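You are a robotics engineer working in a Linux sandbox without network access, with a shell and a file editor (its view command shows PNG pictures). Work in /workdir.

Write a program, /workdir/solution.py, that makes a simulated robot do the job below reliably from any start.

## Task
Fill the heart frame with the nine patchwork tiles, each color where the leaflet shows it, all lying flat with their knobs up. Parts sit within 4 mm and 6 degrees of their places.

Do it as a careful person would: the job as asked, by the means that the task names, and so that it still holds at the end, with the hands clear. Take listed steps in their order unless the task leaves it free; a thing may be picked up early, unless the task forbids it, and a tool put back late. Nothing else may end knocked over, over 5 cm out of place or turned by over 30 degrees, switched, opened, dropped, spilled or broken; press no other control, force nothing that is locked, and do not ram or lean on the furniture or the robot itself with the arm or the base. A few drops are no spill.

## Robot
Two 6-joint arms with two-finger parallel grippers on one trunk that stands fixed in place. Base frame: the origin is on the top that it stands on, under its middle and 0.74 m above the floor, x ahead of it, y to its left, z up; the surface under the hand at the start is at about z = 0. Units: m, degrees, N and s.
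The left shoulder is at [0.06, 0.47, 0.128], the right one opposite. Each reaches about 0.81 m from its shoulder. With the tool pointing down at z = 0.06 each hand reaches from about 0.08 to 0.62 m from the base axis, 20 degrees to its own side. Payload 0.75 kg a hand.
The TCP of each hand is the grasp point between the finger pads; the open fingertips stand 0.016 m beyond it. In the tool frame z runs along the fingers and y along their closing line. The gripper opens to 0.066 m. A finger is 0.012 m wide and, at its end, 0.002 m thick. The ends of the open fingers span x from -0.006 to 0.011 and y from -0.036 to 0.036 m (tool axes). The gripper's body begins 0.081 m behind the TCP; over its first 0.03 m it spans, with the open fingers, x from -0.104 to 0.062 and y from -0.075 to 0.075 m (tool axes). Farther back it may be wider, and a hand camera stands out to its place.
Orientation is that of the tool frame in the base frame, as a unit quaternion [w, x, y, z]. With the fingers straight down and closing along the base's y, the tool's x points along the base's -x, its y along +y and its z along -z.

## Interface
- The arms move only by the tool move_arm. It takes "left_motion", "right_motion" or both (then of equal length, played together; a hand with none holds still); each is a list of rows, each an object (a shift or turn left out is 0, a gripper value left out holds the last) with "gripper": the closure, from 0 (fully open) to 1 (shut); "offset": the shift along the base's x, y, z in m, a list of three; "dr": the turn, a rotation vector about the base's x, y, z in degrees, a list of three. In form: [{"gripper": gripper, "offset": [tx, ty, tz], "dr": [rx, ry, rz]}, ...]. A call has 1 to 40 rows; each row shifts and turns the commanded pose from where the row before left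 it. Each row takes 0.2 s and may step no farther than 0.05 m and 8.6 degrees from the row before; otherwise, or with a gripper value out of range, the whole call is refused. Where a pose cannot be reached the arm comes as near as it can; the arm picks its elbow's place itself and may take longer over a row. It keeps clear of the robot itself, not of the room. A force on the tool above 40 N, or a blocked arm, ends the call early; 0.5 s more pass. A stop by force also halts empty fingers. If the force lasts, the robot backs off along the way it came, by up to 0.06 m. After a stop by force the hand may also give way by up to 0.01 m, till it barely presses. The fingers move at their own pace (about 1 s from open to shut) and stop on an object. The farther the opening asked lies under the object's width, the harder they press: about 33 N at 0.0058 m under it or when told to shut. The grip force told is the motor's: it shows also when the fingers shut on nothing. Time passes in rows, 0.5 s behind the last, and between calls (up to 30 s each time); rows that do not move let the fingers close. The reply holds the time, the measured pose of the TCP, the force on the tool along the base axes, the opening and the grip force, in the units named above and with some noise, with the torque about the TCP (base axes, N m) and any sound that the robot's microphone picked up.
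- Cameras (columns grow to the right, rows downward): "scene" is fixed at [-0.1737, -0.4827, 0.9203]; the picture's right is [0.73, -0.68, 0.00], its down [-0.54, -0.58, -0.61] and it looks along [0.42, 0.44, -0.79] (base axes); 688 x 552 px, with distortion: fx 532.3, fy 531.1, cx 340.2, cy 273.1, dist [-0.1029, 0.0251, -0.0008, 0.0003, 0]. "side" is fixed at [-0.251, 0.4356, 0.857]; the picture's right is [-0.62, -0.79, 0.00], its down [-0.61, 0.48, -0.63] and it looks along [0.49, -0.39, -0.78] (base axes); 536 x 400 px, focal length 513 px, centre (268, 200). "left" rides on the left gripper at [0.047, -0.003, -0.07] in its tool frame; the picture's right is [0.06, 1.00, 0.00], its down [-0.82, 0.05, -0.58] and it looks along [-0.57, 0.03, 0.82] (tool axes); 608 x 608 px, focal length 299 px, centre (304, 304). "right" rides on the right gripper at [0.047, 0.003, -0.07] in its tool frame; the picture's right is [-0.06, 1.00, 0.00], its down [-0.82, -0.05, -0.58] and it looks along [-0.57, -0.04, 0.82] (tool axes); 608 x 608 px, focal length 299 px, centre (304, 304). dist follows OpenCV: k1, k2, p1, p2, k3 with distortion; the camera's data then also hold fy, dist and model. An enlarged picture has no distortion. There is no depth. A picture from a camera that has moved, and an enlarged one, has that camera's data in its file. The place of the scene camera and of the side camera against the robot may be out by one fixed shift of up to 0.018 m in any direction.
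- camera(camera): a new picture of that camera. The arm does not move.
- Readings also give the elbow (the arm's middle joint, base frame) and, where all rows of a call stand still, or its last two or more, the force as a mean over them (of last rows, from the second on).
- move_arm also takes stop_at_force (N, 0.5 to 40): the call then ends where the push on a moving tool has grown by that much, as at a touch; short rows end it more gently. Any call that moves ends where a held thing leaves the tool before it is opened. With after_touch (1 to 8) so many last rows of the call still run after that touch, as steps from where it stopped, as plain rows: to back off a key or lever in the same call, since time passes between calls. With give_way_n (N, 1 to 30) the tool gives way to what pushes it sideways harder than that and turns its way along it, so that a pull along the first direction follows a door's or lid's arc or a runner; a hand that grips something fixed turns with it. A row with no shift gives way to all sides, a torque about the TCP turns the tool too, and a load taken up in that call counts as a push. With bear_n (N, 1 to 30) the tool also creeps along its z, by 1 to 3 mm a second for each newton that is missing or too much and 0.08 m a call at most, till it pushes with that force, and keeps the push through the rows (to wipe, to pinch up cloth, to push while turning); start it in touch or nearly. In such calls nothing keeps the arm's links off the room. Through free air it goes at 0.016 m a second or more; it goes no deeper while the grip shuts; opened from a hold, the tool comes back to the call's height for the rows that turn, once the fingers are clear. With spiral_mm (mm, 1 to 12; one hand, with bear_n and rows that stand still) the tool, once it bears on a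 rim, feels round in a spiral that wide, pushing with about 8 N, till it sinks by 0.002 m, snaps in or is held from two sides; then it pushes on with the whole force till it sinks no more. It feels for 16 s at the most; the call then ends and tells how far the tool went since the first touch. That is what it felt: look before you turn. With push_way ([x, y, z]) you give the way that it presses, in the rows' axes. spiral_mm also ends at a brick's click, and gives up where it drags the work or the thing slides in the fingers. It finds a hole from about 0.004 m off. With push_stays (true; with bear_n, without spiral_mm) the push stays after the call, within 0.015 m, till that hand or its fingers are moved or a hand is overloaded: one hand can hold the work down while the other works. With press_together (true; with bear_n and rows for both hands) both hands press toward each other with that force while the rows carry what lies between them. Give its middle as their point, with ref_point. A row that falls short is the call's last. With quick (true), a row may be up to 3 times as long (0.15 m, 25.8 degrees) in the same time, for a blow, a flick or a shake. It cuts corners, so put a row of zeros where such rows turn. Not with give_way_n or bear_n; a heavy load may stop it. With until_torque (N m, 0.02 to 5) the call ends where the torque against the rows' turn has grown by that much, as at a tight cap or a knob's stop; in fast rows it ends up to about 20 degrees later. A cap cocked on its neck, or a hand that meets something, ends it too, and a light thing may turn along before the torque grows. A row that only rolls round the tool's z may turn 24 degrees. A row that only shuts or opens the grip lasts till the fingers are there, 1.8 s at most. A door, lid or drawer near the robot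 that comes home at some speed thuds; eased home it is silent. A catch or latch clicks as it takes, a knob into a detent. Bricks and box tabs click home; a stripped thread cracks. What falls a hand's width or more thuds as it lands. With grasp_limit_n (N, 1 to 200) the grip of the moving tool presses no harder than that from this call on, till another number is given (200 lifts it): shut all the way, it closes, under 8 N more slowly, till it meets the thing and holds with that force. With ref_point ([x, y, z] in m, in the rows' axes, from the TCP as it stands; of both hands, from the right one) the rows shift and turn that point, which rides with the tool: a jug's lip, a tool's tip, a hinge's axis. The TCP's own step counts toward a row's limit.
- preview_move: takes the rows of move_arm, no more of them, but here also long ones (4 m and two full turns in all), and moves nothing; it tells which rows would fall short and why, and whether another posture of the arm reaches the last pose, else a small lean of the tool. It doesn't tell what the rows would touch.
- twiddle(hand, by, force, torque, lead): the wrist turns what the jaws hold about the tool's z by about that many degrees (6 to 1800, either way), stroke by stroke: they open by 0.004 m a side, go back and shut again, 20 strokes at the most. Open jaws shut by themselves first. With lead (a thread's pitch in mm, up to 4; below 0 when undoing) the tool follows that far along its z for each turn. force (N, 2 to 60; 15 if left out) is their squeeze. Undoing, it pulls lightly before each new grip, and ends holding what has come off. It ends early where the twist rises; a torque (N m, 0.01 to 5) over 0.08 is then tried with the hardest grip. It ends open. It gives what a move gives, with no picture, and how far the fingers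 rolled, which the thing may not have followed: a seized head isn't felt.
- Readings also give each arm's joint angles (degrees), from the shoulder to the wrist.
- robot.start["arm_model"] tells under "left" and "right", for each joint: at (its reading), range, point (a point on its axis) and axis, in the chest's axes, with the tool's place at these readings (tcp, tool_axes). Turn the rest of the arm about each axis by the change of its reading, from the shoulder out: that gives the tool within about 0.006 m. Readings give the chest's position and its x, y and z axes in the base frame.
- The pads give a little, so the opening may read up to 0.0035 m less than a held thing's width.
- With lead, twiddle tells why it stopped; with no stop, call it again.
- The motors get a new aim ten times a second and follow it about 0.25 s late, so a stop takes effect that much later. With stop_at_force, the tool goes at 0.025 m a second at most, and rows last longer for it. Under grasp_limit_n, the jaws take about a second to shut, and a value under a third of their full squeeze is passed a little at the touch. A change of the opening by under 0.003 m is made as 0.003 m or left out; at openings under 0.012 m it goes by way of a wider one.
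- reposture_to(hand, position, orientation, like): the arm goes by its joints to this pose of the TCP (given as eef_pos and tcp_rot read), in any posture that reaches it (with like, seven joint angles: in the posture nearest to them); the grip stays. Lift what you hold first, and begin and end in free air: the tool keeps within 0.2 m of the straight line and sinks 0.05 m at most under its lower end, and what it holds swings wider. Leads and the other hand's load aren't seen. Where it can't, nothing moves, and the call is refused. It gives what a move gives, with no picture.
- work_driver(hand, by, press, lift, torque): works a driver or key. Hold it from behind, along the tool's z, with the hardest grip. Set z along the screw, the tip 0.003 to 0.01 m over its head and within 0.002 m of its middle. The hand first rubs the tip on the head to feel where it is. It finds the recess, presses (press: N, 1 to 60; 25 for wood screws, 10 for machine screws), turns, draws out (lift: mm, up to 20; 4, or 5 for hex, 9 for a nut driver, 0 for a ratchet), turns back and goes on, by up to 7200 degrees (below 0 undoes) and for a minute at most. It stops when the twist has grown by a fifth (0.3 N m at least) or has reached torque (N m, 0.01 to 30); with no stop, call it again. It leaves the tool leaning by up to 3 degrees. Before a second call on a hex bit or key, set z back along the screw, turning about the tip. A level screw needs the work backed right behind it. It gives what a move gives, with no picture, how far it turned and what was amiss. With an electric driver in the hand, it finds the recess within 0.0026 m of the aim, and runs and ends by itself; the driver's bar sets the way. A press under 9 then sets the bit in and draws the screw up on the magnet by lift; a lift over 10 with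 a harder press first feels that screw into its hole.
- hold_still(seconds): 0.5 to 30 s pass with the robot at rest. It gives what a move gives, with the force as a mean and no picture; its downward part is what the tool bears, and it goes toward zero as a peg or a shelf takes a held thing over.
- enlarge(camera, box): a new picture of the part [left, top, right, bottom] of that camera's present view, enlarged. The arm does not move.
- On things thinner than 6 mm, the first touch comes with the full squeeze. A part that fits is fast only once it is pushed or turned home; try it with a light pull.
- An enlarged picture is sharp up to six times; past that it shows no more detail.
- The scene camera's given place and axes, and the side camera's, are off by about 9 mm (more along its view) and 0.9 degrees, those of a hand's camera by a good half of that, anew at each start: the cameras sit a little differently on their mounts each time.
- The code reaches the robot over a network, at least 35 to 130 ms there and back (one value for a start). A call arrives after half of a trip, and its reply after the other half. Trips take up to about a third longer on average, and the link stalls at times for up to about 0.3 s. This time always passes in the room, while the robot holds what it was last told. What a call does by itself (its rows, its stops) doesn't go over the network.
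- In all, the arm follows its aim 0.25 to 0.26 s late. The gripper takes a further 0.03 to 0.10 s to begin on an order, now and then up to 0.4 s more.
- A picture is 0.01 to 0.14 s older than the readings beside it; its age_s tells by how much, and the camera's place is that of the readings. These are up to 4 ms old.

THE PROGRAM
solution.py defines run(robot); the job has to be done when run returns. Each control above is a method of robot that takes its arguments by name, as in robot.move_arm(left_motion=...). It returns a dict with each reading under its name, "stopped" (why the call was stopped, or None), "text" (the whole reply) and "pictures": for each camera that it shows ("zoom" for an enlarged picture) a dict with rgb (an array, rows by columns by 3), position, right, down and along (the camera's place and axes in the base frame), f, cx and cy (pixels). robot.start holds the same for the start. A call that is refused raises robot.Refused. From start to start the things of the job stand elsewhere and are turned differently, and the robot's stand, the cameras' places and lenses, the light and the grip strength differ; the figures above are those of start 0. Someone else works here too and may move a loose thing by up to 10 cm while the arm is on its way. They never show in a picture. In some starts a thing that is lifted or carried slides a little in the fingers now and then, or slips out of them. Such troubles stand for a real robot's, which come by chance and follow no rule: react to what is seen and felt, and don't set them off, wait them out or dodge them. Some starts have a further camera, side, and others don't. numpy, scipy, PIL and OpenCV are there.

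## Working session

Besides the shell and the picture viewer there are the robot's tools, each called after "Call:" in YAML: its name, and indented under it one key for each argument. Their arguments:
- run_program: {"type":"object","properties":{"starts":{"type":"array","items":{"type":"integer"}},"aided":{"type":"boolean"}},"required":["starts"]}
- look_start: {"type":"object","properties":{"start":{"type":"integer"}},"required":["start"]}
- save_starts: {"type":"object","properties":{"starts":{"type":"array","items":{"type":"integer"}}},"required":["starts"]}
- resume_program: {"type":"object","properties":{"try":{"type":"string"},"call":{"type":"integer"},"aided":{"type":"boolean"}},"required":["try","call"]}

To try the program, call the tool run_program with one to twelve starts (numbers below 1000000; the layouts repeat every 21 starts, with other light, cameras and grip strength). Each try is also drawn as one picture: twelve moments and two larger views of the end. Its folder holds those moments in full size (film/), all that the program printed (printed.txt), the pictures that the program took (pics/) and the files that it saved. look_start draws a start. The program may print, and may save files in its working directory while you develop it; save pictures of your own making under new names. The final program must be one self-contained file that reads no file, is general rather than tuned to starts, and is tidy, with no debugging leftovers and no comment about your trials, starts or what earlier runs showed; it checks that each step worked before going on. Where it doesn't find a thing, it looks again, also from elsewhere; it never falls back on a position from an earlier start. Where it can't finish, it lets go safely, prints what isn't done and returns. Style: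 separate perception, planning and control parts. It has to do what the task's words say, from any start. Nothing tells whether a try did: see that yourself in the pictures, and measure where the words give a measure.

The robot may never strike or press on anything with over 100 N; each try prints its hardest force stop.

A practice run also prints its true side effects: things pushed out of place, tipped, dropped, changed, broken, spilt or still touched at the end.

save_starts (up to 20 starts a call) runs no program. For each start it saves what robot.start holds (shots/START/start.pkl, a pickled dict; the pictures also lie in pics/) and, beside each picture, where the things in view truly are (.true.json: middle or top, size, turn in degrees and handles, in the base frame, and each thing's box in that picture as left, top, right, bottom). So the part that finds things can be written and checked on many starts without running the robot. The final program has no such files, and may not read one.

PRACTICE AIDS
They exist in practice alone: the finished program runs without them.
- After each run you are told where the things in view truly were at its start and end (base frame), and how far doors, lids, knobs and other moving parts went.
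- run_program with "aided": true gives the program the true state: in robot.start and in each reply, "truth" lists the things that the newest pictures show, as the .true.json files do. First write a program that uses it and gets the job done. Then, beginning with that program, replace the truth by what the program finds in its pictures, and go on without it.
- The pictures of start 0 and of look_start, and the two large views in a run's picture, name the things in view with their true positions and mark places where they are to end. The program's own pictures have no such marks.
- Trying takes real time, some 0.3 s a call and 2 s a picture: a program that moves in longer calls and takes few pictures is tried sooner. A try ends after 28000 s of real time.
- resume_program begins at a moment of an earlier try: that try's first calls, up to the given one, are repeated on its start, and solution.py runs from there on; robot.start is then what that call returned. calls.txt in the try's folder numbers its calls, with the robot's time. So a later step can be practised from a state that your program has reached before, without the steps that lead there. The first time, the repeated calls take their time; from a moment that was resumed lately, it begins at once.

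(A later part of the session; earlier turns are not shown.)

```bash
cd /workdir && ls && cat build.sh && wc -l src/*.py dev/*.py && cat src/a_base.py
```

```text
__pycache__
bak
build.sh
dev
pics
runs
shots
solution.py
src
start0
tmp
#!/bin/bash
# ./build.sh final | ./build.sh [extra dev files]
cd /workdir
if [ "$1" = final ]; then cat src/*.py | grep -v '#DEV' > solution.py; else cat src/*.py "$@" dev/rec.py > solution.py; fi
python -m py_compile solution.py && wc -l solution.py
   313 src/a_base.py
   519 src/b_vision.py
   191 src/c_eyes.py
   247 src/d_plan.py
   100 src/e_arm.py
   343 src/f_job.py
    22 dev/an2.py
     9 dev/an4.py
    30 dev/exp1.py
    26 dev/exp2.py
    18 dev/exp3.py
    29 dev/exp4.py
    16 dev/fing.py
    67 dev/fing2.py
    29 dev/fitframe.py
    24 dev/fitframe2.py
    39 dev/fittile.py
    72 dev/geo.py
    63 dev/kin0.py
    39 dev/lib.py
    67 dev/rec.py
    12 dev/replay.py
     5 dev/sh.py
    34 dev/t_col.py
    19 dev/t_fing.py
    21 dev/t_leaf0.py
    21 dev/t_refind.py
    30 dev/t_resid.py
    31 dev/t_survey.py
    22 dev/u.py
  2458 total
"""Fill the heart frame with the nine patchwork tiles as the leaflet shows them."""
from itertools import product

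import cv2
import numpy as np
from scipy.ndimage import maximum_filter1d, uniform_filter1d
from scipy.optimize import minimize
from scipy.spatial.transform import Rotation

MM = 0.001
DEG = np.pi / 180
SIDES = ("left", "right")
UP = np.array([0.0, 0.0, 1.0])
FINGERS_DOWN = np.diag([-1.0, 1.0, -1.0])


# ======================================================================================
# Geometry: poses are 4 x 4 matrices, small motions are (shift, turn) six-vectors
# ======================================================================================

def turn(vector):
    return cv2.Rodrigues(np.asarray(vector, float).reshape(3, 1))[0]


def turn_vector(matrix):
    return Rotation.from_matrix(matrix).as_rotvec()


def pose(place=(0, 0, 0), axes=None):
    result = np.eye(4)
    result[:3, 3] = place
    if axes is not None:
        result[:3, :3] = axes
    return result


def flat_pose(x, y, z, yaw):
    return pose((x, y, z), turn(UP * yaw))


def motion_pose(motion):
    return pose(motion[:3], turn(motion[3:]))


def pose_motion(p):
    return np.r_[p[:3, 3], turn_vector(p[:3, :3])]


def inverse(p):
    return pose(-p[:3, :3].T @ p[:3, 3], p[:3, :3].T)


def apply(p, points):
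    return points @ p[:3, :3].T + p[:3, 3]


def shifted(p, shift):
    return pose(p[:3, 3] + shift, p[:3, :3])


def blend(a, b, share):
    swing = turn_vector(b[:3, :3] @ a[:3, :3].T)
    return pose(a[:3, 3] + share * (b[:3, 3] - a[:3, 3]), turn(swing * share) @ a[:3, :3])


def adjoint(p):
    """Turns a small motion given in the axes of p into one given in the outer axes."""
    result = np.zeros((6, 6))
    result[:3, :3] = result[3:, 3:] = p[:3, :3]
    result[:3, 3:] = np.cross(p[:3, 3], p[:3, :3].T).T
    return result


def yaw_of(p):
    return np.arctan2(p[1, 0] - p[0, 1], p[0, 0] + p[1, 1])


def tilt_of(p):
    return np.arccos(np.clip(p[2, 2], -1, 1))


def levelled(p, z):
    return flat_pose(p[0, 3], p[1, 3], z, yaw_of(p))


def unit(vectors):
    return vectors / np.maximum(np.linalg.norm(vectors, axis=-1, keepdims=True), 1e-12)


def at_height(points, z):
    return np.c_[points, np.full(len(points), float(z))]


def spread(across, height, tilt, yaw):
    """Standard deviations of a pose, from millimetres and degrees."""
    return np.array([across * MM, across * MM, height * MM, tilt * DEG, tilt * DEG, yaw * DEG])


# ======================================================================================
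# The kit: a heart made of a square and two half discs, cut into nine pieces.
# Frame axes: origin in the middle of the square at the height of the rim, x and y
# along the square's sides, away from the heart's tip.
# ======================================================================================

LOBE = 70 * MM
TILE_INSET = 0.5 * MM
TILE_CORNER = 1.0 * MM
TILE_THICKNESS = 8 * MM
KNOB_RADIUS = 8 * MM
KNOB_SHOULDER = 16.7 * MM
KNOB_HEIGHT = 21 * MM
RIM_INNER = 0.5 * MM
RIM_OUTER = 15.5 * MM
POCKET_DEPTH = 8.5 * MM
FRAME_WALL = 26 * MM
FRAME_HEIGHT = 29 * MM
BOARD_THICKNESS = 9 * MM
LOBE_CENTRES = np.array([[LOBE, 0.0], [0.0, LOBE]])
LEAFLET_WIDTH = 420 * MM
LEAFLET_LENGTH = 310 * MM
LEAFLET_SLOPE = np.array([np.cos(60 * DEG), 0.0, np.sin(60 * DEG)])
HEART_MIDDLE = np.array([7 * MM, 7 * MM, 0.0])


def sector(angle):
    arc = np.linspace(0, angle, round(angle / 3) + 1) * DEG
    return np.vstack([[0, 0], np.c_[np.cos(arc), np.sin(arc)]])


def grid_points(half, step):
    ticks = np.arange(-round(half / step), round(half / step) + 1) * step
    return np.stack(np.meshgrid(ticks, ticks, indexing="ij"), axis=-1)


class Shape:
    """A convex outline about its centroid, where the knob stands."""

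    def __init__(self, corners, inset=TILE_INSET):
        following = np.roll(corners, -1, axis=0)
        cross = corners[:, 0] * following[:, 1] - corners[:, 1] * following[:, 0]
        self.centroid = (corners + following).T @ cross / (3 * cross.sum())
        along = unit(following - corners)
        self.normals = np.c_[along[:, 1], -along[:, 0]]
        before = np.roll(self.normals, 1, axis=0)
        mitre = (before + self.normals) / (1 + (before * self.normals).sum(1))[:, None]
        self.corners = corners - self.centroid - inset * mitre
        self.core = self.corners - TILE_CORNER * mitre
        self.offsets = (self.corners * self.normals).sum(1)
        self.radius = np.linalg.norm(self.corners, axis=1).max()
        self.edge, self.edge_normals = self._edge_samples()
        grid = grid_points(self.radius, 3 * MM).reshape(-1, 2)
        clear_of_knob = np.linalg.norm(grid, axis=1) > KNOB_RADIUS + 3 * MM
        self.face = grid[(self.distance(grid) < -2.5 * MM) & clear_of_knob]

    def _edge_samples(self):
        points, normals = [], []
        for a, b, normal in zip(self.core, np.roll(self.core, -1, axis=0), self.normals):
            count = max(1, round(np.linalg.norm(b - a) / (2.4 * MM)))
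            for share in (np.arange(count) + 0.5) / count:
                points.append(a + share * (b - a) + TILE_CORNER * normal)
                normals.append(normal)
        return np.array(points), np.array(normals)

    def distance(self, points):
        """Signed distance from the outline, negative inside."""
        return (points[..., :2] @ self.normals.T - self.offsets).max(-1)


SHAPES = {name: Shape(np.array(corners, float) * LOBE) for name, corners in {
    "square": [(0, 0), (1, 0), (1, 1), (0, 1)],
    "trapezoid": [(0, -1), (1, -1), (1, 1), (0, 0)],
    "slanted": [(-1, 0), (0, 0), (1, 1), (0, 1)],
    "triangle": [(0, 0), (1, 1), (0, 1)],
    "quarter": sector(90),
    "wedge": sector(45),
}.items()}
SYMMETRY = {"square": 4, "slanted": 2}
KNOB = Shape(sector(360)[1:-1:6] * KNOB_RADIUS, inset=0)

# Each tile by its colour: its shape.
TILES = {"scarlet": "square", "white": "trapezoid", "teal": "slanted", "brown": "triangle",
         "pink": "quarter", "cream": "quarter", "red": "quarter",
         "purple": "wedge", "green": "wedge"}


class Slot:
    """A piece's place in the frame, and the small shift from it that spares the most room."""

    def __init__(self, kind, origin, yaw, snug):
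        self.kind = kind
        corner = flat_pose(origin[0] * LOBE, origin[1] * LOBE, TILE_THICKNESS - POCKET_DEPTH,
                           yaw * DEG)
        self.pose = corner @ pose(np.r_[SHAPES[kind].centroid, 0])
        self.snug = np.r_[snug, 0] * MM

    def poses(self):
        """The poses in which the tile fills the slot."""
        count = SYMMETRY.get(self.kind, 1)
        return [self.pose @ flat_pose(0, 0, 0, 2 * np.pi * k / count) for k in range(count)]


# In the order of the leaflet's steps: the middle, the quarters, the wedges.
SLOTS = [Slot("square", (-1, -1), 0, (-0.8, -0.8)),
         Slot("trapezoid", (0, 0), 0, (-1.4, -0.8)),
         Slot("slanted", (0, 0), 0, (-1.2, -1.4)),
         Slot("triangle", (-1, 0), 0, (-0.8, -1.5)),
         Slot("quarter", (0, 1), 90, (-0.7, -0.4)),
         Slot("quarter", (0, 1), 0, (0.2, -0.4)),
         Slot("quarter", (1, 0), 0, (-0.8, 0.8)),
         Slot("wedge", (1, 0), -90, (-1.8, -0.6)),
         Slot("wedge", (1, 0), -45, (-0.6, 0.2))]


def tile_shape(tile):
    return SHAPES[TILES[tile]]


def heart_distance(points):
    """Signed distance from the heart's outline, negative inside."""
    x, y = points[..., 0], points[..., 1]

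    def half(along, across):
        beyond = np.stack([-along - LOBE, np.abs(across) - LOBE])
        box = np.linalg.norm(np.maximum(beyond, 0), axis=0) + np.minimum(beyond.max(0), 0)
        return np.where(along > LOBE, np.hypot(along - LOBE, across) - LOBE, box)

    return np.minimum(half(x, y), half(y, x))


def rim_distance(points):
    """Signed distance from the frame's rim as seen from above, negative on it."""
    return np.abs(heart_distance(points) - RIM_OUTER / 2) - RIM_OUTER / 2


def heart_outline(step=3 * MM):
    """Points along the heart's outline and its outward normals there."""
    run = np.arange(-LOBE + step, LOBE, step)
    arc = np.arange(-90 * DEG, 76 * DEG, step / LOBE)
    radial = np.c_[np.cos(arc), np.sin(arc)]
    points = np.vstack([np.c_[run, np.full(len(run), -LOBE)], LOBE_CENTRES[0] + LOBE * radial])
    normals = np.vstack([np.tile([0.0, -1.0], (len(run), 1)), radial])
    return np.vstack([points, points[:, ::-1]]), np.vstack([normals, normals[:, ::-1]])


HEART, HEART_NORMALS = heart_outline()


# ======================================================================================
# The robot's build
# ======================================================================================

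STRAIGHTEST_ELBOW = 20 * DEG
PAD_MIDDLE = np.array([1, 0, 8.5]) * MM
FULL_OPENING = 66 * MM
# A finger's outline as its camera sees it, in tool axes, y counted from the pad.
FINGER_OUTLINE = np.array([[-27.3, 6.6, -50], [-3.94, -0.1, 16], [6, -0.1, 16], [6, 1.67, 16],
                           [13.3, 18, -20], [16.4, 24.8, -35], [21, 42, -37],
                           [-27.3, 90, -50]]) * MM


class Linkage:
    """An arm's kinematics. Angles: waist, shoulder, elbow, forearm roll, wrist, tool roll."""

    def __init__(self, start, side):
        model = start["arm_model"][side]
        chest = pose(start["chest position"], np.array(start["chest axes"]).T)
        points = apply(chest, np.array(model["point"] + [model["tcp"]]))
        self.shoulder = points[1]
        self.lengths = np.linalg.norm(np.diff(points[[1, 3, 5, 7]], axis=0), axis=1)
        moving = [0, 1, 3, 4, 5, 6]
        now = self.angles(pose(points[7], chest[:3, :3] @ np.array(model["tool_axes"]).T))
        zero = (now - np.array(model["at"])[moving] * DEG) * [0, 1, 1, 0, 1, 0]
        self.limits = np.array(model["range"])[moving] * DEG + zero[:, None]
        self.limits[2, 0] = STRAIGHTEST_ELBOW

    def angles(self, tool):
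        """Joint angles for one tool pose or many; beyond reach the elbow comes out straight."""
        upper, fore, hand = self.lengths
        x, y, z = (tool[..., :3, 3] - hand * tool[..., :3, 2] - self.shoulder).T
        waist = np.arctan2(y, x)
        bend = (x**2 + y**2 + z**2 - upper**2 - fore**2) / (2 * upper * fore)
        elbow = np.arccos(np.clip(bend, -1, 1))
        shoulder = (np.arctan2(np.hypot(x, y), z)
                    - np.arctan2(fore * np.sin(elbow), upper + fore * np.cos(elbow)))
        forearm = Rotation.from_euler("ZY", np.stack([waist, shoulder + elbow], axis=-1))
        rest = forearm.inv().as_matrix() @ tool[..., :3, :3]
        return np.stack([waist, shoulder, elbow, np.arctan2(rest[..., 1, 2], rest[..., 0, 2]),
                         np.arccos(np.clip(rest[..., 2, 2], -1, 1)),
                         np.arctan2(rest[..., 2, 1], -rest[..., 2, 0])], axis=-1)

    def chain(self, angles):
        """The tool's pose, and a point on and the direction of each joint's axis."""
        upper, fore, hand = self.lengths
        link = pose(self.shoulder)
        points, axes = [], []
        for angle, axis, length in zip(angles, (2, 1, 1, 2, 1, 2), (0, upper, fore, 0, hand, 0)):
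            points.append(link[:3, 3])
            axes.append(link[:3, axis])
            swing = turn(np.eye(3)[axis] * angle)
            link = link @ pose(swing[:, 2] * length, swing)
        return link, np.array(points), np.array(axes)

    def tool(self, angles):
        return self.chain(angles)[0]

    def leeway(self, angles):
        """How far each joint is from the end of its range."""
        return np.minimum(angles - self.limits[:, 0], self.limits[:, 1] - angles)


def read_tool(reply, side):
    w, x, y, z = reply[side + "_tcp_rot"]
    return pose(reply[side + "_eef_pos"], Rotation.from_quat([x, y, z, w]).as_matrix())
```

```bash
cd /workdir && cat src/b_vision.py
```

```text
# ======================================================================================
# Perception 1: pictures, and fitting a known outline to their edges
# ======================================================================================

def camera_pose(data):
    axes = np.array([data["right"], data["down"], data["along"]]).T
    return pose(data["position"], Rotation.from_matrix(axes).as_matrix())


def chroma(rgb):
    """Red and blue against green, free of brightness."""
    return (rgb[..., [0, 2]] - rgb[..., [1]]) / (rgb.sum(-1, keepdims=True) + 6)


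class Picture:
    """A hand camera's picture, whole or enlarged."""

    def __init__(self, data, side, opening):
        self.side = side
        self.opening = opening
        self.camera = camera_pose(data)
        self.rgb = cv2.GaussianBlur(np.asarray(data["rgb"], np.float32), (0, 0), 0.6)
        self.size = np.array(self.rgb.shape[1::-1])
        self.focal = data["f"]
        self.centre = np.array([data["cx"], data["cy"]]) - 0.5
        self.covered = np.zeros(self.rgb.shape[:2], np.uint8)

    def project(self, points):
        return self.focal * points[..., :2] / np.maximum(points[..., 2:], MM) + self.centre

    def colours(self, pixels, method=cv2.INTER_LINEAR):
        grid = np.float32(pixels).reshape(len(pixels), -1, 2)
        values = cv2.remap(self.rgb, grid, None, method, borderMode=cv2.BORDER_REPLICATE)
        return np.maximum(values, 0).reshape(pixels.shape[:-1] + (3,))

    def shows(self, pixels):
        """Which pixels lie in the picture and are not covered by the fingers."""
        inside = ((pixels > 3) & (pixels < self.size - 4)).all(-1)
        index = np.clip(pixels, 0, self.size - 1).astype(int)
        return inside & (self.covered[index[..., 1], index[..., 0]] == 0)

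    def cover_fingers(self, tool_view):
        for outline in finger_outlines(self.opening):
            polygon = np.int32(np.round(self.project(apply(tool_view, outline))))
            cv2.fillPoly(self.covered, [polygon], 1)
            cv2.polylines(self.covered, [polygon], True, 1, 11)


class Edges:
    """Samples along a model's edges. Inward points to the face whose colour is known;
    on_face tells if that face borders the edge; doubt is added uncertainty in pixels."""

    def __init__(self):
        self.table = np.zeros((0, 12))

    def add(self, points, along, inward, on_face=True, main=False, doubt=0.0):
        rows = np.zeros((len(points), 12))
        rows[:, :3], rows[:, 3:6], rows[:, 6:9] = points, along, inward
        rows[:, 9], rows[:, 10], rows[:, 11] = on_face, main, doubt
        self.table = np.vstack([self.table, rows])

    def add_wall(self, outline, normals, depth, eye, focal):
        """The upper edge of an upright wall, and its foot where the eye sees the wall."""
        top, outward = at_height(outline, 0), at_height(normals, 0)
        along = np.cross(UP, outward)
        sight = eye - top
        width = focal * depth * (sight * outward).sum(1) / (sight**2).sum(1)
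        wide = width > 3.5
        self.add(top, along, -outward, main=True, doubt=np.where(wide, 0, width.clip(0) / 2))
        self.add(top[wide] - depth * UP, along[wide], UP, on_face=False)

    def keep(self, chosen):
        self.table = self.table[chosen]

    points = property(lambda self: self.table[:, :3])
    along = property(lambda self: self.table[:, 3:6])
    inward = property(lambda self: self.table[:, 6:9])
    on_face = property(lambda self: self.table[:, 9] > 0)
    main = property(lambda self: self.table[:, 10] > 0)
    doubt = property(lambda self: self.table[:, 11])


class TileModel:
    def __init__(self, shape):
        self.shape = shape
        self.face = at_height(shape.face, 0)

    def edges(self, eye, focal):
        edges = Edges()
        edges.add_wall(self.shape.edge, self.shape.edge_normals, TILE_THICKNESS, eye, focal)
        angles = np.arange(0, 360, 15) * DEG
        radial = np.c_[np.cos(angles), np.sin(angles), 0 * angles]
        facing = (radial @ eye - KNOB_RADIUS) / max(eye[2], MM)
        ring = radial[(facing < 0) & (facing > -0.9)]
        edges.add(ring * KNOB_RADIUS + KNOB_SHOULDER * UP, np.cross(UP, ring), ring,
                  doubt=0.3 * MM * focal / np.linalg.norm(eye))
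        return edges


class FrameModel:
    face = np.vstack([at_height(HEART + HEART_NORMALS * d * MM, 0) for d in (5, 11)])

    @staticmethod
    def edges(eye, focal):
        edges = Edges()
        edges.add_wall(HEART + HEART_NORMALS * RIM_INNER, -HEART_NORMALS, POCKET_DEPTH, eye, focal)
        outer = HEART + HEART_NORMALS * RIM_OUTER
        real = heart_distance(outer) > RIM_OUTER - 0.01 * MM
        edges.add_wall(outer[real], HEART_NORMALS[real], FRAME_WALL, eye, focal)
        return edges


def finger_outlines(opening):
    return [(FINGER_OUTLINE + [0, opening / 2, 0]) * [1, sign, 1] for sign in (1, -1)]


class FingersModel:
    def __init__(self, opening):
        self.outlines = finger_outlines(opening)
        self.face = np.vstack([np.linspace(0.7 * o[4] + 0.3 * o[1], 0.7 * o[0] + 0.3 * o[1], 24)[4:-4]
                               for o in self.outlines])

    def edges(self, eye, focal):
        edges = Edges()
        for outline, sign in zip(self.outlines, (1, -1)):
            for first, count, inward in ((0, 24, sign), (1, 8, sign), (3, 24, -sign)):
                a, b = outline[first], outline[first + 1]
                edges.add(np.linspace(a, b, count + 2)[1:-1], unit(b - a), [0, inward, 0], main=True)
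        return edges


class Fit:
    """What a picture tells about a small correction of a pose (its information matrix and
    vector), the share of the outline that was in view, the share of that which lay on an
    edge, how well the edges bear it out, and the colour of the face."""

    def __init__(self, information=None, pull=None, seen=0.0, match=0.0, support=0.0, colour=None):
        self.information, self.pull = information, pull
        self.seen, self.match, self.support, self.colour = seen, match, support, colour


def edge_candidates(picture, pixels, normals, reach, on_face, face_colours):
    """For each sample the best few edges along its normal: offsets in pixels and scores."""
    steps = np.arange(-reach - 3, reach + 3.25, 0.5)
    line = pixels[:, None] + steps[None, :, None] * normals[:, None]
    sideways = (normals[:, ::-1] * [1, -1])[:, None]
    profile = np.mean([picture.colours(line + k * sideways, cv2.INTER_CUBIC)
                       for k in (-2, -1, 0, 1, 2)], axis=0)
    slope = np.linalg.norm(np.gradient(profile, 0.5, axis=1), axis=2)
    contrast = slope / (profile.mean(2) + 25)

    inner = np.roll(profile, -5, axis=1)
    face_chroma = chroma(face_colours)
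    scatter = np.linalg.inv(2 * np.cov(face_chroma.T) + 0.02**2 * np.eye(2))
    off_colour = chroma(inner) - np.median(face_chroma, axis=0)
    unlike = np.einsum("nsi,ij,nsj->ns", off_colour, scatter, off_colour)
    darker = np.log((np.median(face_colours.mean(1)) + 15) / (inner.mean(2) + 15))
    unlike = np.where(on_face[:, None], unlike + (darker / 0.25)**2,
                      unlike / 6 + (np.minimum(darker, 0) / 0.25)**2)
    score = contrast / (contrast + 0.05) * (0.3 + 0.7 / (1 + (unlike / 6)**2))
    score *= (slope >= maximum_filter1d(slope, 3, axis=1)) & (contrast > 0.018)
    score[:, np.abs(steps) > reach] = 0

    best = np.argsort(-score, axis=1)[:, :6].clip(1, len(steps) - 2)
    low, mid, high = (np.take_along_axis(slope, best + k, 1) for k in (-1, 0, 1))
    fine = np.clip(0.25 * (low - high) / np.minimum(low - 2 * mid + high, -1e-6), -0.25, 0.25)
    return steps[best] + fine, np.take_along_axis(score, best, 1)


def best_alignment(jacobian, offsets, scores, noise, doubt, prior, starts, widths):
    """Pulls each start onto the edge candidates while the tolerance narrows; keeps the best."""
    motions = starts
    for width in widths:
        miss = offsets[None] - (motions @ jacobian.T)[:, :, None]
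        support = scores * np.exp(-0.5 * miss**2 / (width**2 + doubt[:, None]**2))
        chosen = offsets[np.arange(len(offsets)), support.argmax(2)]
        support = support.max(2)
        weighted = (support / (noise**2 + width**2))[:, :, None] * jacobian
        information = weighted.transpose(0, 2, 1) @ jacobian
        pull = (weighted * chosen[:, :, None]).sum(1)
        motions = np.linalg.solve(information + prior, pull[:, :, None])[:, :, 0]
    best = np.argmax(0.4 * support.sum(1) - 0.5 * ((motions @ prior) * motions).sum(1))
    return motions[best], information[best], support[best]


def fit_outline(picture, model, view, covariance, hidden=None):
    """Fits a model to the picture's edges. View is its expected pose in camera axes,
    covariance the uncertainty of that, hidden(view, points) tells what other things cover."""
    random = np.random.default_rng(0)
    prior, root = np.linalg.inv(covariance), np.linalg.cholesky(covariance)
    motion, reach = np.zeros(6), np.inf
    for widest, tries in ((60, 96), (28, 64), (12, 32), (5, 8), (3, 1)):
        if widest > reach:
            continue
        now = view @ motion_pose(motion)

        def visible(points):
            shown = picture.shows(picture.project(apply(now, points)))
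            return shown & ~hidden(now, points) if hidden and shown.any() else shown

        edges = model.edges(inverse(now)[:3, 3], picture.focal)
        whole = edges.main.sum()
        edges.keep(visible(edges.points))
        face = model.face[visible(model.face)]
        if edges.main.sum() < 10 or len(face) < 8:
            return Fit()
        face_colours = picture.colours(picture.project(apply(now, face)))
        pixels = picture.project(apply(now, edges.points))

        def flow(direction):
            return (picture.project(apply(now, edges.points + 1e-5 * direction)) - pixels) / 1e-5

        normals = unit(flow(edges.along))[:, ::-1] * [1, -1]
        normals *= np.where((flow(edges.inward) * normals).sum(1) < 0, -1, 1)[:, None]
        shift = np.stack([(flow(axis) * normals).sum(1) for axis in np.eye(3)], axis=1)
        jacobian = np.c_[shift, np.cross(edges.points, shift)]
        unsure = np.percentile(np.linalg.norm(jacobian @ root, axis=1), 80)
        reach = round(np.clip(3.5 * unsure + 2, 3, widest))
        offsets, scores = edge_candidates(picture, pixels, normals, reach, edges.on_face, face_colours)
        scatter = random.normal(size=(tries, 6)) @ root.T * min(1.3, reach / (2.5 * unsure))
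        scatter[0] = 0
        noise = np.sqrt(1 + (0.25 * MM * np.linalg.norm(shift, axis=1))**2 + (3 * edges.doubt)**2)
        motion, information, support = best_alignment(
            jacobian, offsets + (jacobian @ motion)[:, None], scores, noise, edges.doubt, prior,
            motion + scatter, np.r_[np.geomspace(max(reach / 6, 1), 0.7, 8), 0.7])
    picture.motion = motion #DEV
    return Fit(information, (information + prior) @ motion, edges.main.sum() / whole,
               np.mean(support[edges.main] > 0.15), support.mean(), np.median(face_colours, axis=0))


def pierces(shape, low, high, points, eye):
    """Which sight lines from points to the eye pass through an upright prism."""
    normals = np.vstack([at_height(shape.normals, 0), UP, -UP])
    room = np.r_[shape.offsets, high, -low] - points @ normals.T
    speed = (eye - points) @ normals.T
    crossing = room / np.where(np.abs(speed) < 1e-9, 1e-9, speed)
    enter = np.where(speed < 0, crossing, 0).max(1)
    leave = np.where(speed < 0, 1, crossing).min(1)
    return leave > np.maximum(enter, 0) + 0.01


def behind_rim(points, eye):
    """Which points, in frame axes, the frame's wall hides from the eye."""
    share = -points[:, 2:] / np.maximum(eye[2] - points[:, 2:], MM)
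    at_rim = heart_distance(points + share * (eye - points))
    inside = heart_distance(points) < RIM_OUTER / 2
    return (points[:, 2] < -3 * MM) & np.where(inside, at_rim > RIM_INNER, at_rim < RIM_OUTER)


# ======================================================================================
# Perception 2: finding things by colour and shape in a view from above
# ======================================================================================

BOARD_COLOUR = np.array([85.0, 95.0, 108.0])
# Chroma and log brightness against the board, and how far the chroma may stray.
PALETTE = {
    "scarlet": (0.335, 0.044, -0.14, 0.04), "red": (0.415, 0.047, -0.26, 0.04),
    "pink": (0.143, 0.057, 0.33, 0.02), "purple": (0.09, 0.194, -0.05, 0.03),
    "green": (-0.097, -0.108, 0.0, 0.03), "teal": (-0.174, 0.02, 0.05, 0.03),
    "brown": (0.116, -0.072, -0.32, 0.016), "cream": (0.011, -0.041, 0.45, 0.008),
    "white": (-0.003, 0.003, 0.53, 0.008), "board": (-0.034, 0.044, -0.05, 0.01),
    "wood": (0.04, -0.068, 0.25, 0.009), "shade": (0.05, -0.075, -0.25, 0.012),
    "dark": (0.0, 0.0, -0.9, 0.04),
}
TWINS = {"scarlet": "red", "red": "scarlet"}
CELL = 2.5 * MM
WORK_AREA = np.mgrid[0:0.7:CELL, -0.65:0.65:CELL, :1][..., 0].transpose(1, 2, 0)


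def colour_misfit(rgb, name):
    """How many standard deviations white-balanced colours lie from a palette colour."""
    red, blue, brightness, stray = PALETTE[name]
    lighter = np.log((rgb.mean(-1) + 2) / BOARD_COLOUR.mean()) - brightness
    return np.sqrt(((chroma(rgb) - [red, blue])**2).sum(-1) / stray**2 + (lighter / 0.25)**2)


def colour_shares(rgb):
    """How likely each palette colour is, for white-balanced colours."""
    odds = {name: (1 + colour_misfit(rgb, name)**2 / 8)**-5 / PALETTE[name][3] for name in PALETTE}
    total = sum(odds.values()) + 0.01
    return {name: value / total for name, value in odds.items()}


class TopView:
    """A picture laid onto a level plane."""

    def __init__(self, picture, camera, height, slant):
        points = WORK_AREA + height * UP
        pixels = picture.project(apply(inverse(camera), points))
        steep = unit(camera[:3, 3] - points)[..., 2] > np.cos(slant)
        valid = picture.shows(pixels) & steep
        left, top, wide, tall = cv2.boundingRect(np.uint8(valid))
        crop = np.s_[top:top + max(tall, 2), left:left + max(wide, 2)]
        self.crop, self.points, self.valid = crop, points[crop], valid[crop]
        self.rgb = picture.colours(pixels[crop])
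        self.shares = {}

    def board_colour(self):
        """The board is the bluest of the large surfaces. None if too little of it shows."""
        rgb = self.rgb[self.valid]
        if len(rgb) < 2000:
            return None
        tint = chroma(rgb)
        blueness = np.where(np.abs(tint.sum(1)) < 0.07, tint[:, 1] - tint[:, 0], -1)
        counts, bounds = np.histogram(blueness, np.arange(-0.02, 0.22, 0.005))
        usual = bounds[uniform_filter1d(counts.astype(float), 5).argmax()]
        board = rgb[np.abs(blueness - usual) < 0.02]
        return np.median(board, axis=0) if len(board) > 0.15 * len(rgb) else None

    def classify(self, balance):
        self.shares = colour_shares(self.rgb * balance)

    def candidates(self, colour, distance, radius, angles, least):
        """Best places for a figure of that colour, given by its signed distance function."""
        share = self.shares[colour] + self.shares.get(TWINS.get(colour), 0)
        if (share[self.valid] > 0.5).sum() < 80:
            return []
        share = np.float32(np.where(self.valid, share, 0.2))
        grid = grid_points(radius + 8 * MM, CELL)
        best, best_angle = np.zeros_like(share), np.zeros_like(share)
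        for angle in angles:
            away = distance(grid @ turn(UP * angle)[:2, :2])
            inside, around = away < 0, (away > MM) & (away < 8 * MM)
            kernel = np.float32(inside / inside.sum() - around / around.sum())
            score = cv2.filter2D(share, -1, kernel, borderType=cv2.BORDER_CONSTANT)
            best_angle[score > best] = angle
            best = np.maximum(best, score)
        found = []
        while len(found) < 3 and best.max() > least:
            peak = np.unravel_index(best.argmax(), best.shape)
            found.append(flat_pose(*self.points[peak], float(best_angle[peak])))
            self.__dict__.setdefault('scores',{}).setdefault(colour,[]).append(best.max()) #DEV
            best[np.linalg.norm(self.points - self.points[peak], axis=-1) < 25 * MM] = 0
        return found


def read_colours(picture, view, balance):
    """Finds the finished heart on the leaflet, whose foot has that pose in camera axes, and
    returns the tile that it shows in each slot. None if it can't be made out."""
    across, up = np.meshgrid(np.arange(-LEAFLET_WIDTH / 2, LEAFLET_WIDTH / 2, CELL),
                             np.arange(0, LEAFLET_LENGTH, CELL), indexing="ij")
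    pixels = picture.project(apply(view, up[..., None] * LEAFLET_SLOPE - across[..., None] * [0, 1, 0]))
    tint, shown = chroma(picture.colours(pixels) * balance), picture.shows(pixels)
    likeness = {}
    for tile in TILES:
        own = np.array(PALETTE[tile][:2])
        stray = 0.025 + 0.35 * np.linalg.norm(own)
        likeness[tile] = np.float32(shown * np.exp(-0.5 * ((tint - own)**2).sum(-1) / stray**2))
    choices = [[tile for tile in TILES if TILES[tile] == slot.kind] for slot in SLOTS]
    layouts = [layout for layout in product(*choices) if len(set(layout)) == len(SLOTS)]

    best_score, best_layout = 0.45, None
    for scale, squeeze in product(np.geomspace(0.3, 0.7, 14), (1, 0.88)):
        grid = grid_points(2 * LOBE * scale, CELL) / [scale, scale * squeeze]
        in_frame = grid @ turn(UP * 45 * DEG)[:2]
        fits = []
        for slot, tiles in zip(SLOTS, choices):
            inside = SHAPES[slot.kind].distance(apply(inverse(slot.pose), in_frame)) < -4 * MM
            kernel = np.float32(inside / inside.sum())
            fits.append({tile: cv2.filter2D(likeness[tile], -1, kernel, borderType=cv2.BORDER_CONSTANT)
                         for tile in tiles})
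        for layout in layouts:
            score = np.min([fit[tile] for fit, tile in zip(fits, layout)], axis=0).max()
            picture.__dict__.setdefault('lay',{}).setdefault(layout,[]).append(score) #DEV
            if score > best_score:
                best_score, best_layout = score, layout
    return best_layout


# ======================================================================================
# Perception 3: what is believed about the arms' errors and the things' poses
# ======================================================================================

FRAME = "frame"
LEAFLET = "leaflet"


class Belief:
    """A Kalman filter. An arm's errors: its stand, its joints' zeros and their sag under
    weight, a rest that changes with posture, and its camera's seat. A thing's pose is kept
    relative to what carries it: the room (None), the frame or a hand."""

    STAND, ZERO, SAG, REST, SEAT = (slice(k, k + 6) for k in range(0, 30, 6))
    REST_SPREAD = spread(0.8, 0.8, 0.2, 0.2)
    ARM_SPREAD = np.r_[spread(2, 2, 0.3, 0.3), np.full(6, 1.5 * DEG), np.full(6, 0.3 * DEG),
                       REST_SPREAD, spread(4, 9, 0.5, 0.5)]

    def __init__(self, start, linkages):
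        self.linkages = linkages
        self.read = {side: read_tool(start, side) for side in SIDES}
        self.seats = {side: inverse(self.read[side]) @ camera_pose(start["pictures"][side])
                      for side in SIDES}
        self.errors = {side: np.zeros(30) for side in SIDES}
        self.carrier, self.local = {}, {}
        things = [FRAME, LEAFLET, *TILES]
        self.block = {side: slice(30 * k, 30 * k + 30) for k, side in enumerate(SIDES)}
        self.block.update({name: slice(60 + 6 * k, 66 + 6 * k) for k, name in enumerate(things)})
        self.covariance = np.diag(np.r_[self.ARM_SPREAD, self.ARM_SPREAD, np.ones(6 * len(things))]**2)

    def knows(self, name):
        return name in self.local

    def _true_tool(self, side, read):
        """The tool's true pose for a reading, and its change with the arm's errors."""
        linkage, error = self.linkages[side], self.errors[side]
        angles = linkage.angles(read)
        exact, points, axes = linkage.chain(angles)
        masses = np.array([points[2], points[4], (points[4] + points[5]) / 2])
        levers = np.cross(masses[None] - points[:, None], -UP)
        load = 8 * np.einsum("jmk,jk,jm->j", levers, axes, np.arange(6)[:, None] < [2, 3, 5])
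        bent, points, axes = linkage.chain(angles + error[self.ZERO] + error[self.SAG] * load)
        shoulder = pose(linkage.shoulder)
        tool = (shoulder @ motion_pose(error[self.STAND]) @ inverse(shoulder)
                @ bent @ inverse(exact) @ read @ motion_pose(error[self.REST]))
        joints = np.c_[np.cross(points, axes), axes].T
        return tool, np.c_[adjoint(shoulder), joints, joints * load, adjoint(tool), np.zeros((6, 6))]

    def _chain(self, name):
        """A hand's or thing's pose in the room, and its change with the filter's state."""
        if name is None:
            return np.eye(4), np.zeros((6, len(self.covariance)))
        outer, change = self._chain(self.carrier.get(name))
        if name in SIDES:
            whole, change[:, self.block[name]] = self._true_tool(name, self.read[name])
        else:
            whole = outer @ self.local[name]
            change[:, self.block[name]] = adjoint(whole)
        return whole, change

    def pose(self, name, within=None):
        return inverse(self._chain(within)[0]) @ self._chain(name)[0]

    def seat(self, side):
        return self.seats[side] @ motion_pose(self.errors[side][self.SEAT])

    def camera(self, side):
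        return self.pose(side) @ self.seat(side)

    def reading_for(self, side, tool):
        """What the arm will read when its tool truly has that pose."""
        read = tool
        for _ in range(4):
            read = read @ inverse(self._true_tool(side, read)[0]) @ tool
        return read

    def note_reading(self, side, read):
        linkage = self.linkages[side]
        travel = np.linalg.norm(linkage.angles(read) - linkage.angles(self.read[side]))
        kept = np.exp(-travel / (60 * DEG) - 0.002)
        rest = np.arange(len(self.covariance))[self.block[side]][self.REST]
        self.errors[side][self.REST] *= kept
        self.covariance[rest] *= kept
        self.covariance[:, rest] *= kept
        self.covariance[rest, rest] += (1 - kept**2) * self.REST_SPREAD**2
        self.read[side] = read

    def view(self, side, name):
        """A thing's pose in a camera's axes, and its change with the filter's state."""
        tool, camera_change = self._chain(side)
        camera = tool @ self.seat(side)
        camera_change[:, self.block[side]][:, self.SEAT] = adjoint(camera)
        thing, change = self._chain(name)
        return inverse(camera) @ thing, adjoint(inverse(thing)) @ (change - camera_change)

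    def uncertainty(self, change):
        return change @ self.covariance @ change.T + np.diag(spread(0.03, 0.03, 0.02, 0.02)**2)

    def absorb(self, change, information, pull):
        """Takes in what was measured about a pose that changes so with the filter's state."""
        gain = self.covariance @ change.T @ np.linalg.inv(
            np.eye(6) + information @ self.uncertainty(change))
        step = gain @ pull
        self.covariance = self.covariance - gain @ information @ change @ self.covariance
        self.covariance = (self.covariance + self.covariance.T) / 2
        for side in SIDES:
            self.errors[side] += step[self.block[side]]
        for name in self.local:
            self.local[name] = self.local[name] @ motion_pose(step[self.block[name]])

    def introduce(self, name, local, deviation, carrier=None):
        block = self.block[name]
        self.carrier[name], self.local[name] = carrier, local
        self.covariance[block] = 0
        self.covariance[:, block] = 0
        self.loosen(name, np.diag(deviation**2))

    def loosen(self, name, covariance):
        self.covariance[self.block[name], self.block[name]] += covariance

    def pin(self, name, local, deviation):
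        """Takes in that a thing must have about that pose on its carrier."""
        information = np.diag(deviation**-2)
        self.absorb(np.eye(len(self.covariance))[self.block[name]], information,
                    information @ pose_motion(inverse(self.local[name]) @ local))

    def hand_over(self, name, carrier):
        """Lets another carrier take the thing along from where it is."""
        thing, change = self._chain(name)
        outer, outer_change = self._chain(carrier)
        mapping = np.eye(len(self.covariance))
        mapping[self.block[name]] = adjoint(inverse(thing)) @ (change - outer_change)
        self.covariance = mapping @ self.covariance @ mapping.T
        self.carrier[name], self.local[name] = carrier, inverse(outer) @ thing

    def forget(self, name):
        self.local.pop(name, None)
        self.carrier.pop(name, None)

    def riders(self, carrier):
        return [name for name in TILES if self.knows(name) and self.carrier[name] == carrier]

    def snapshot(self):
        errors = {side: error.copy() for side, error in self.errors.items()}
        return errors, dict(self.carrier), dict(self.local), self.covariance.copy()

    def restore(self, snapshot):
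        self.errors, self.carrier, self.local, self.covariance = snapshot
```

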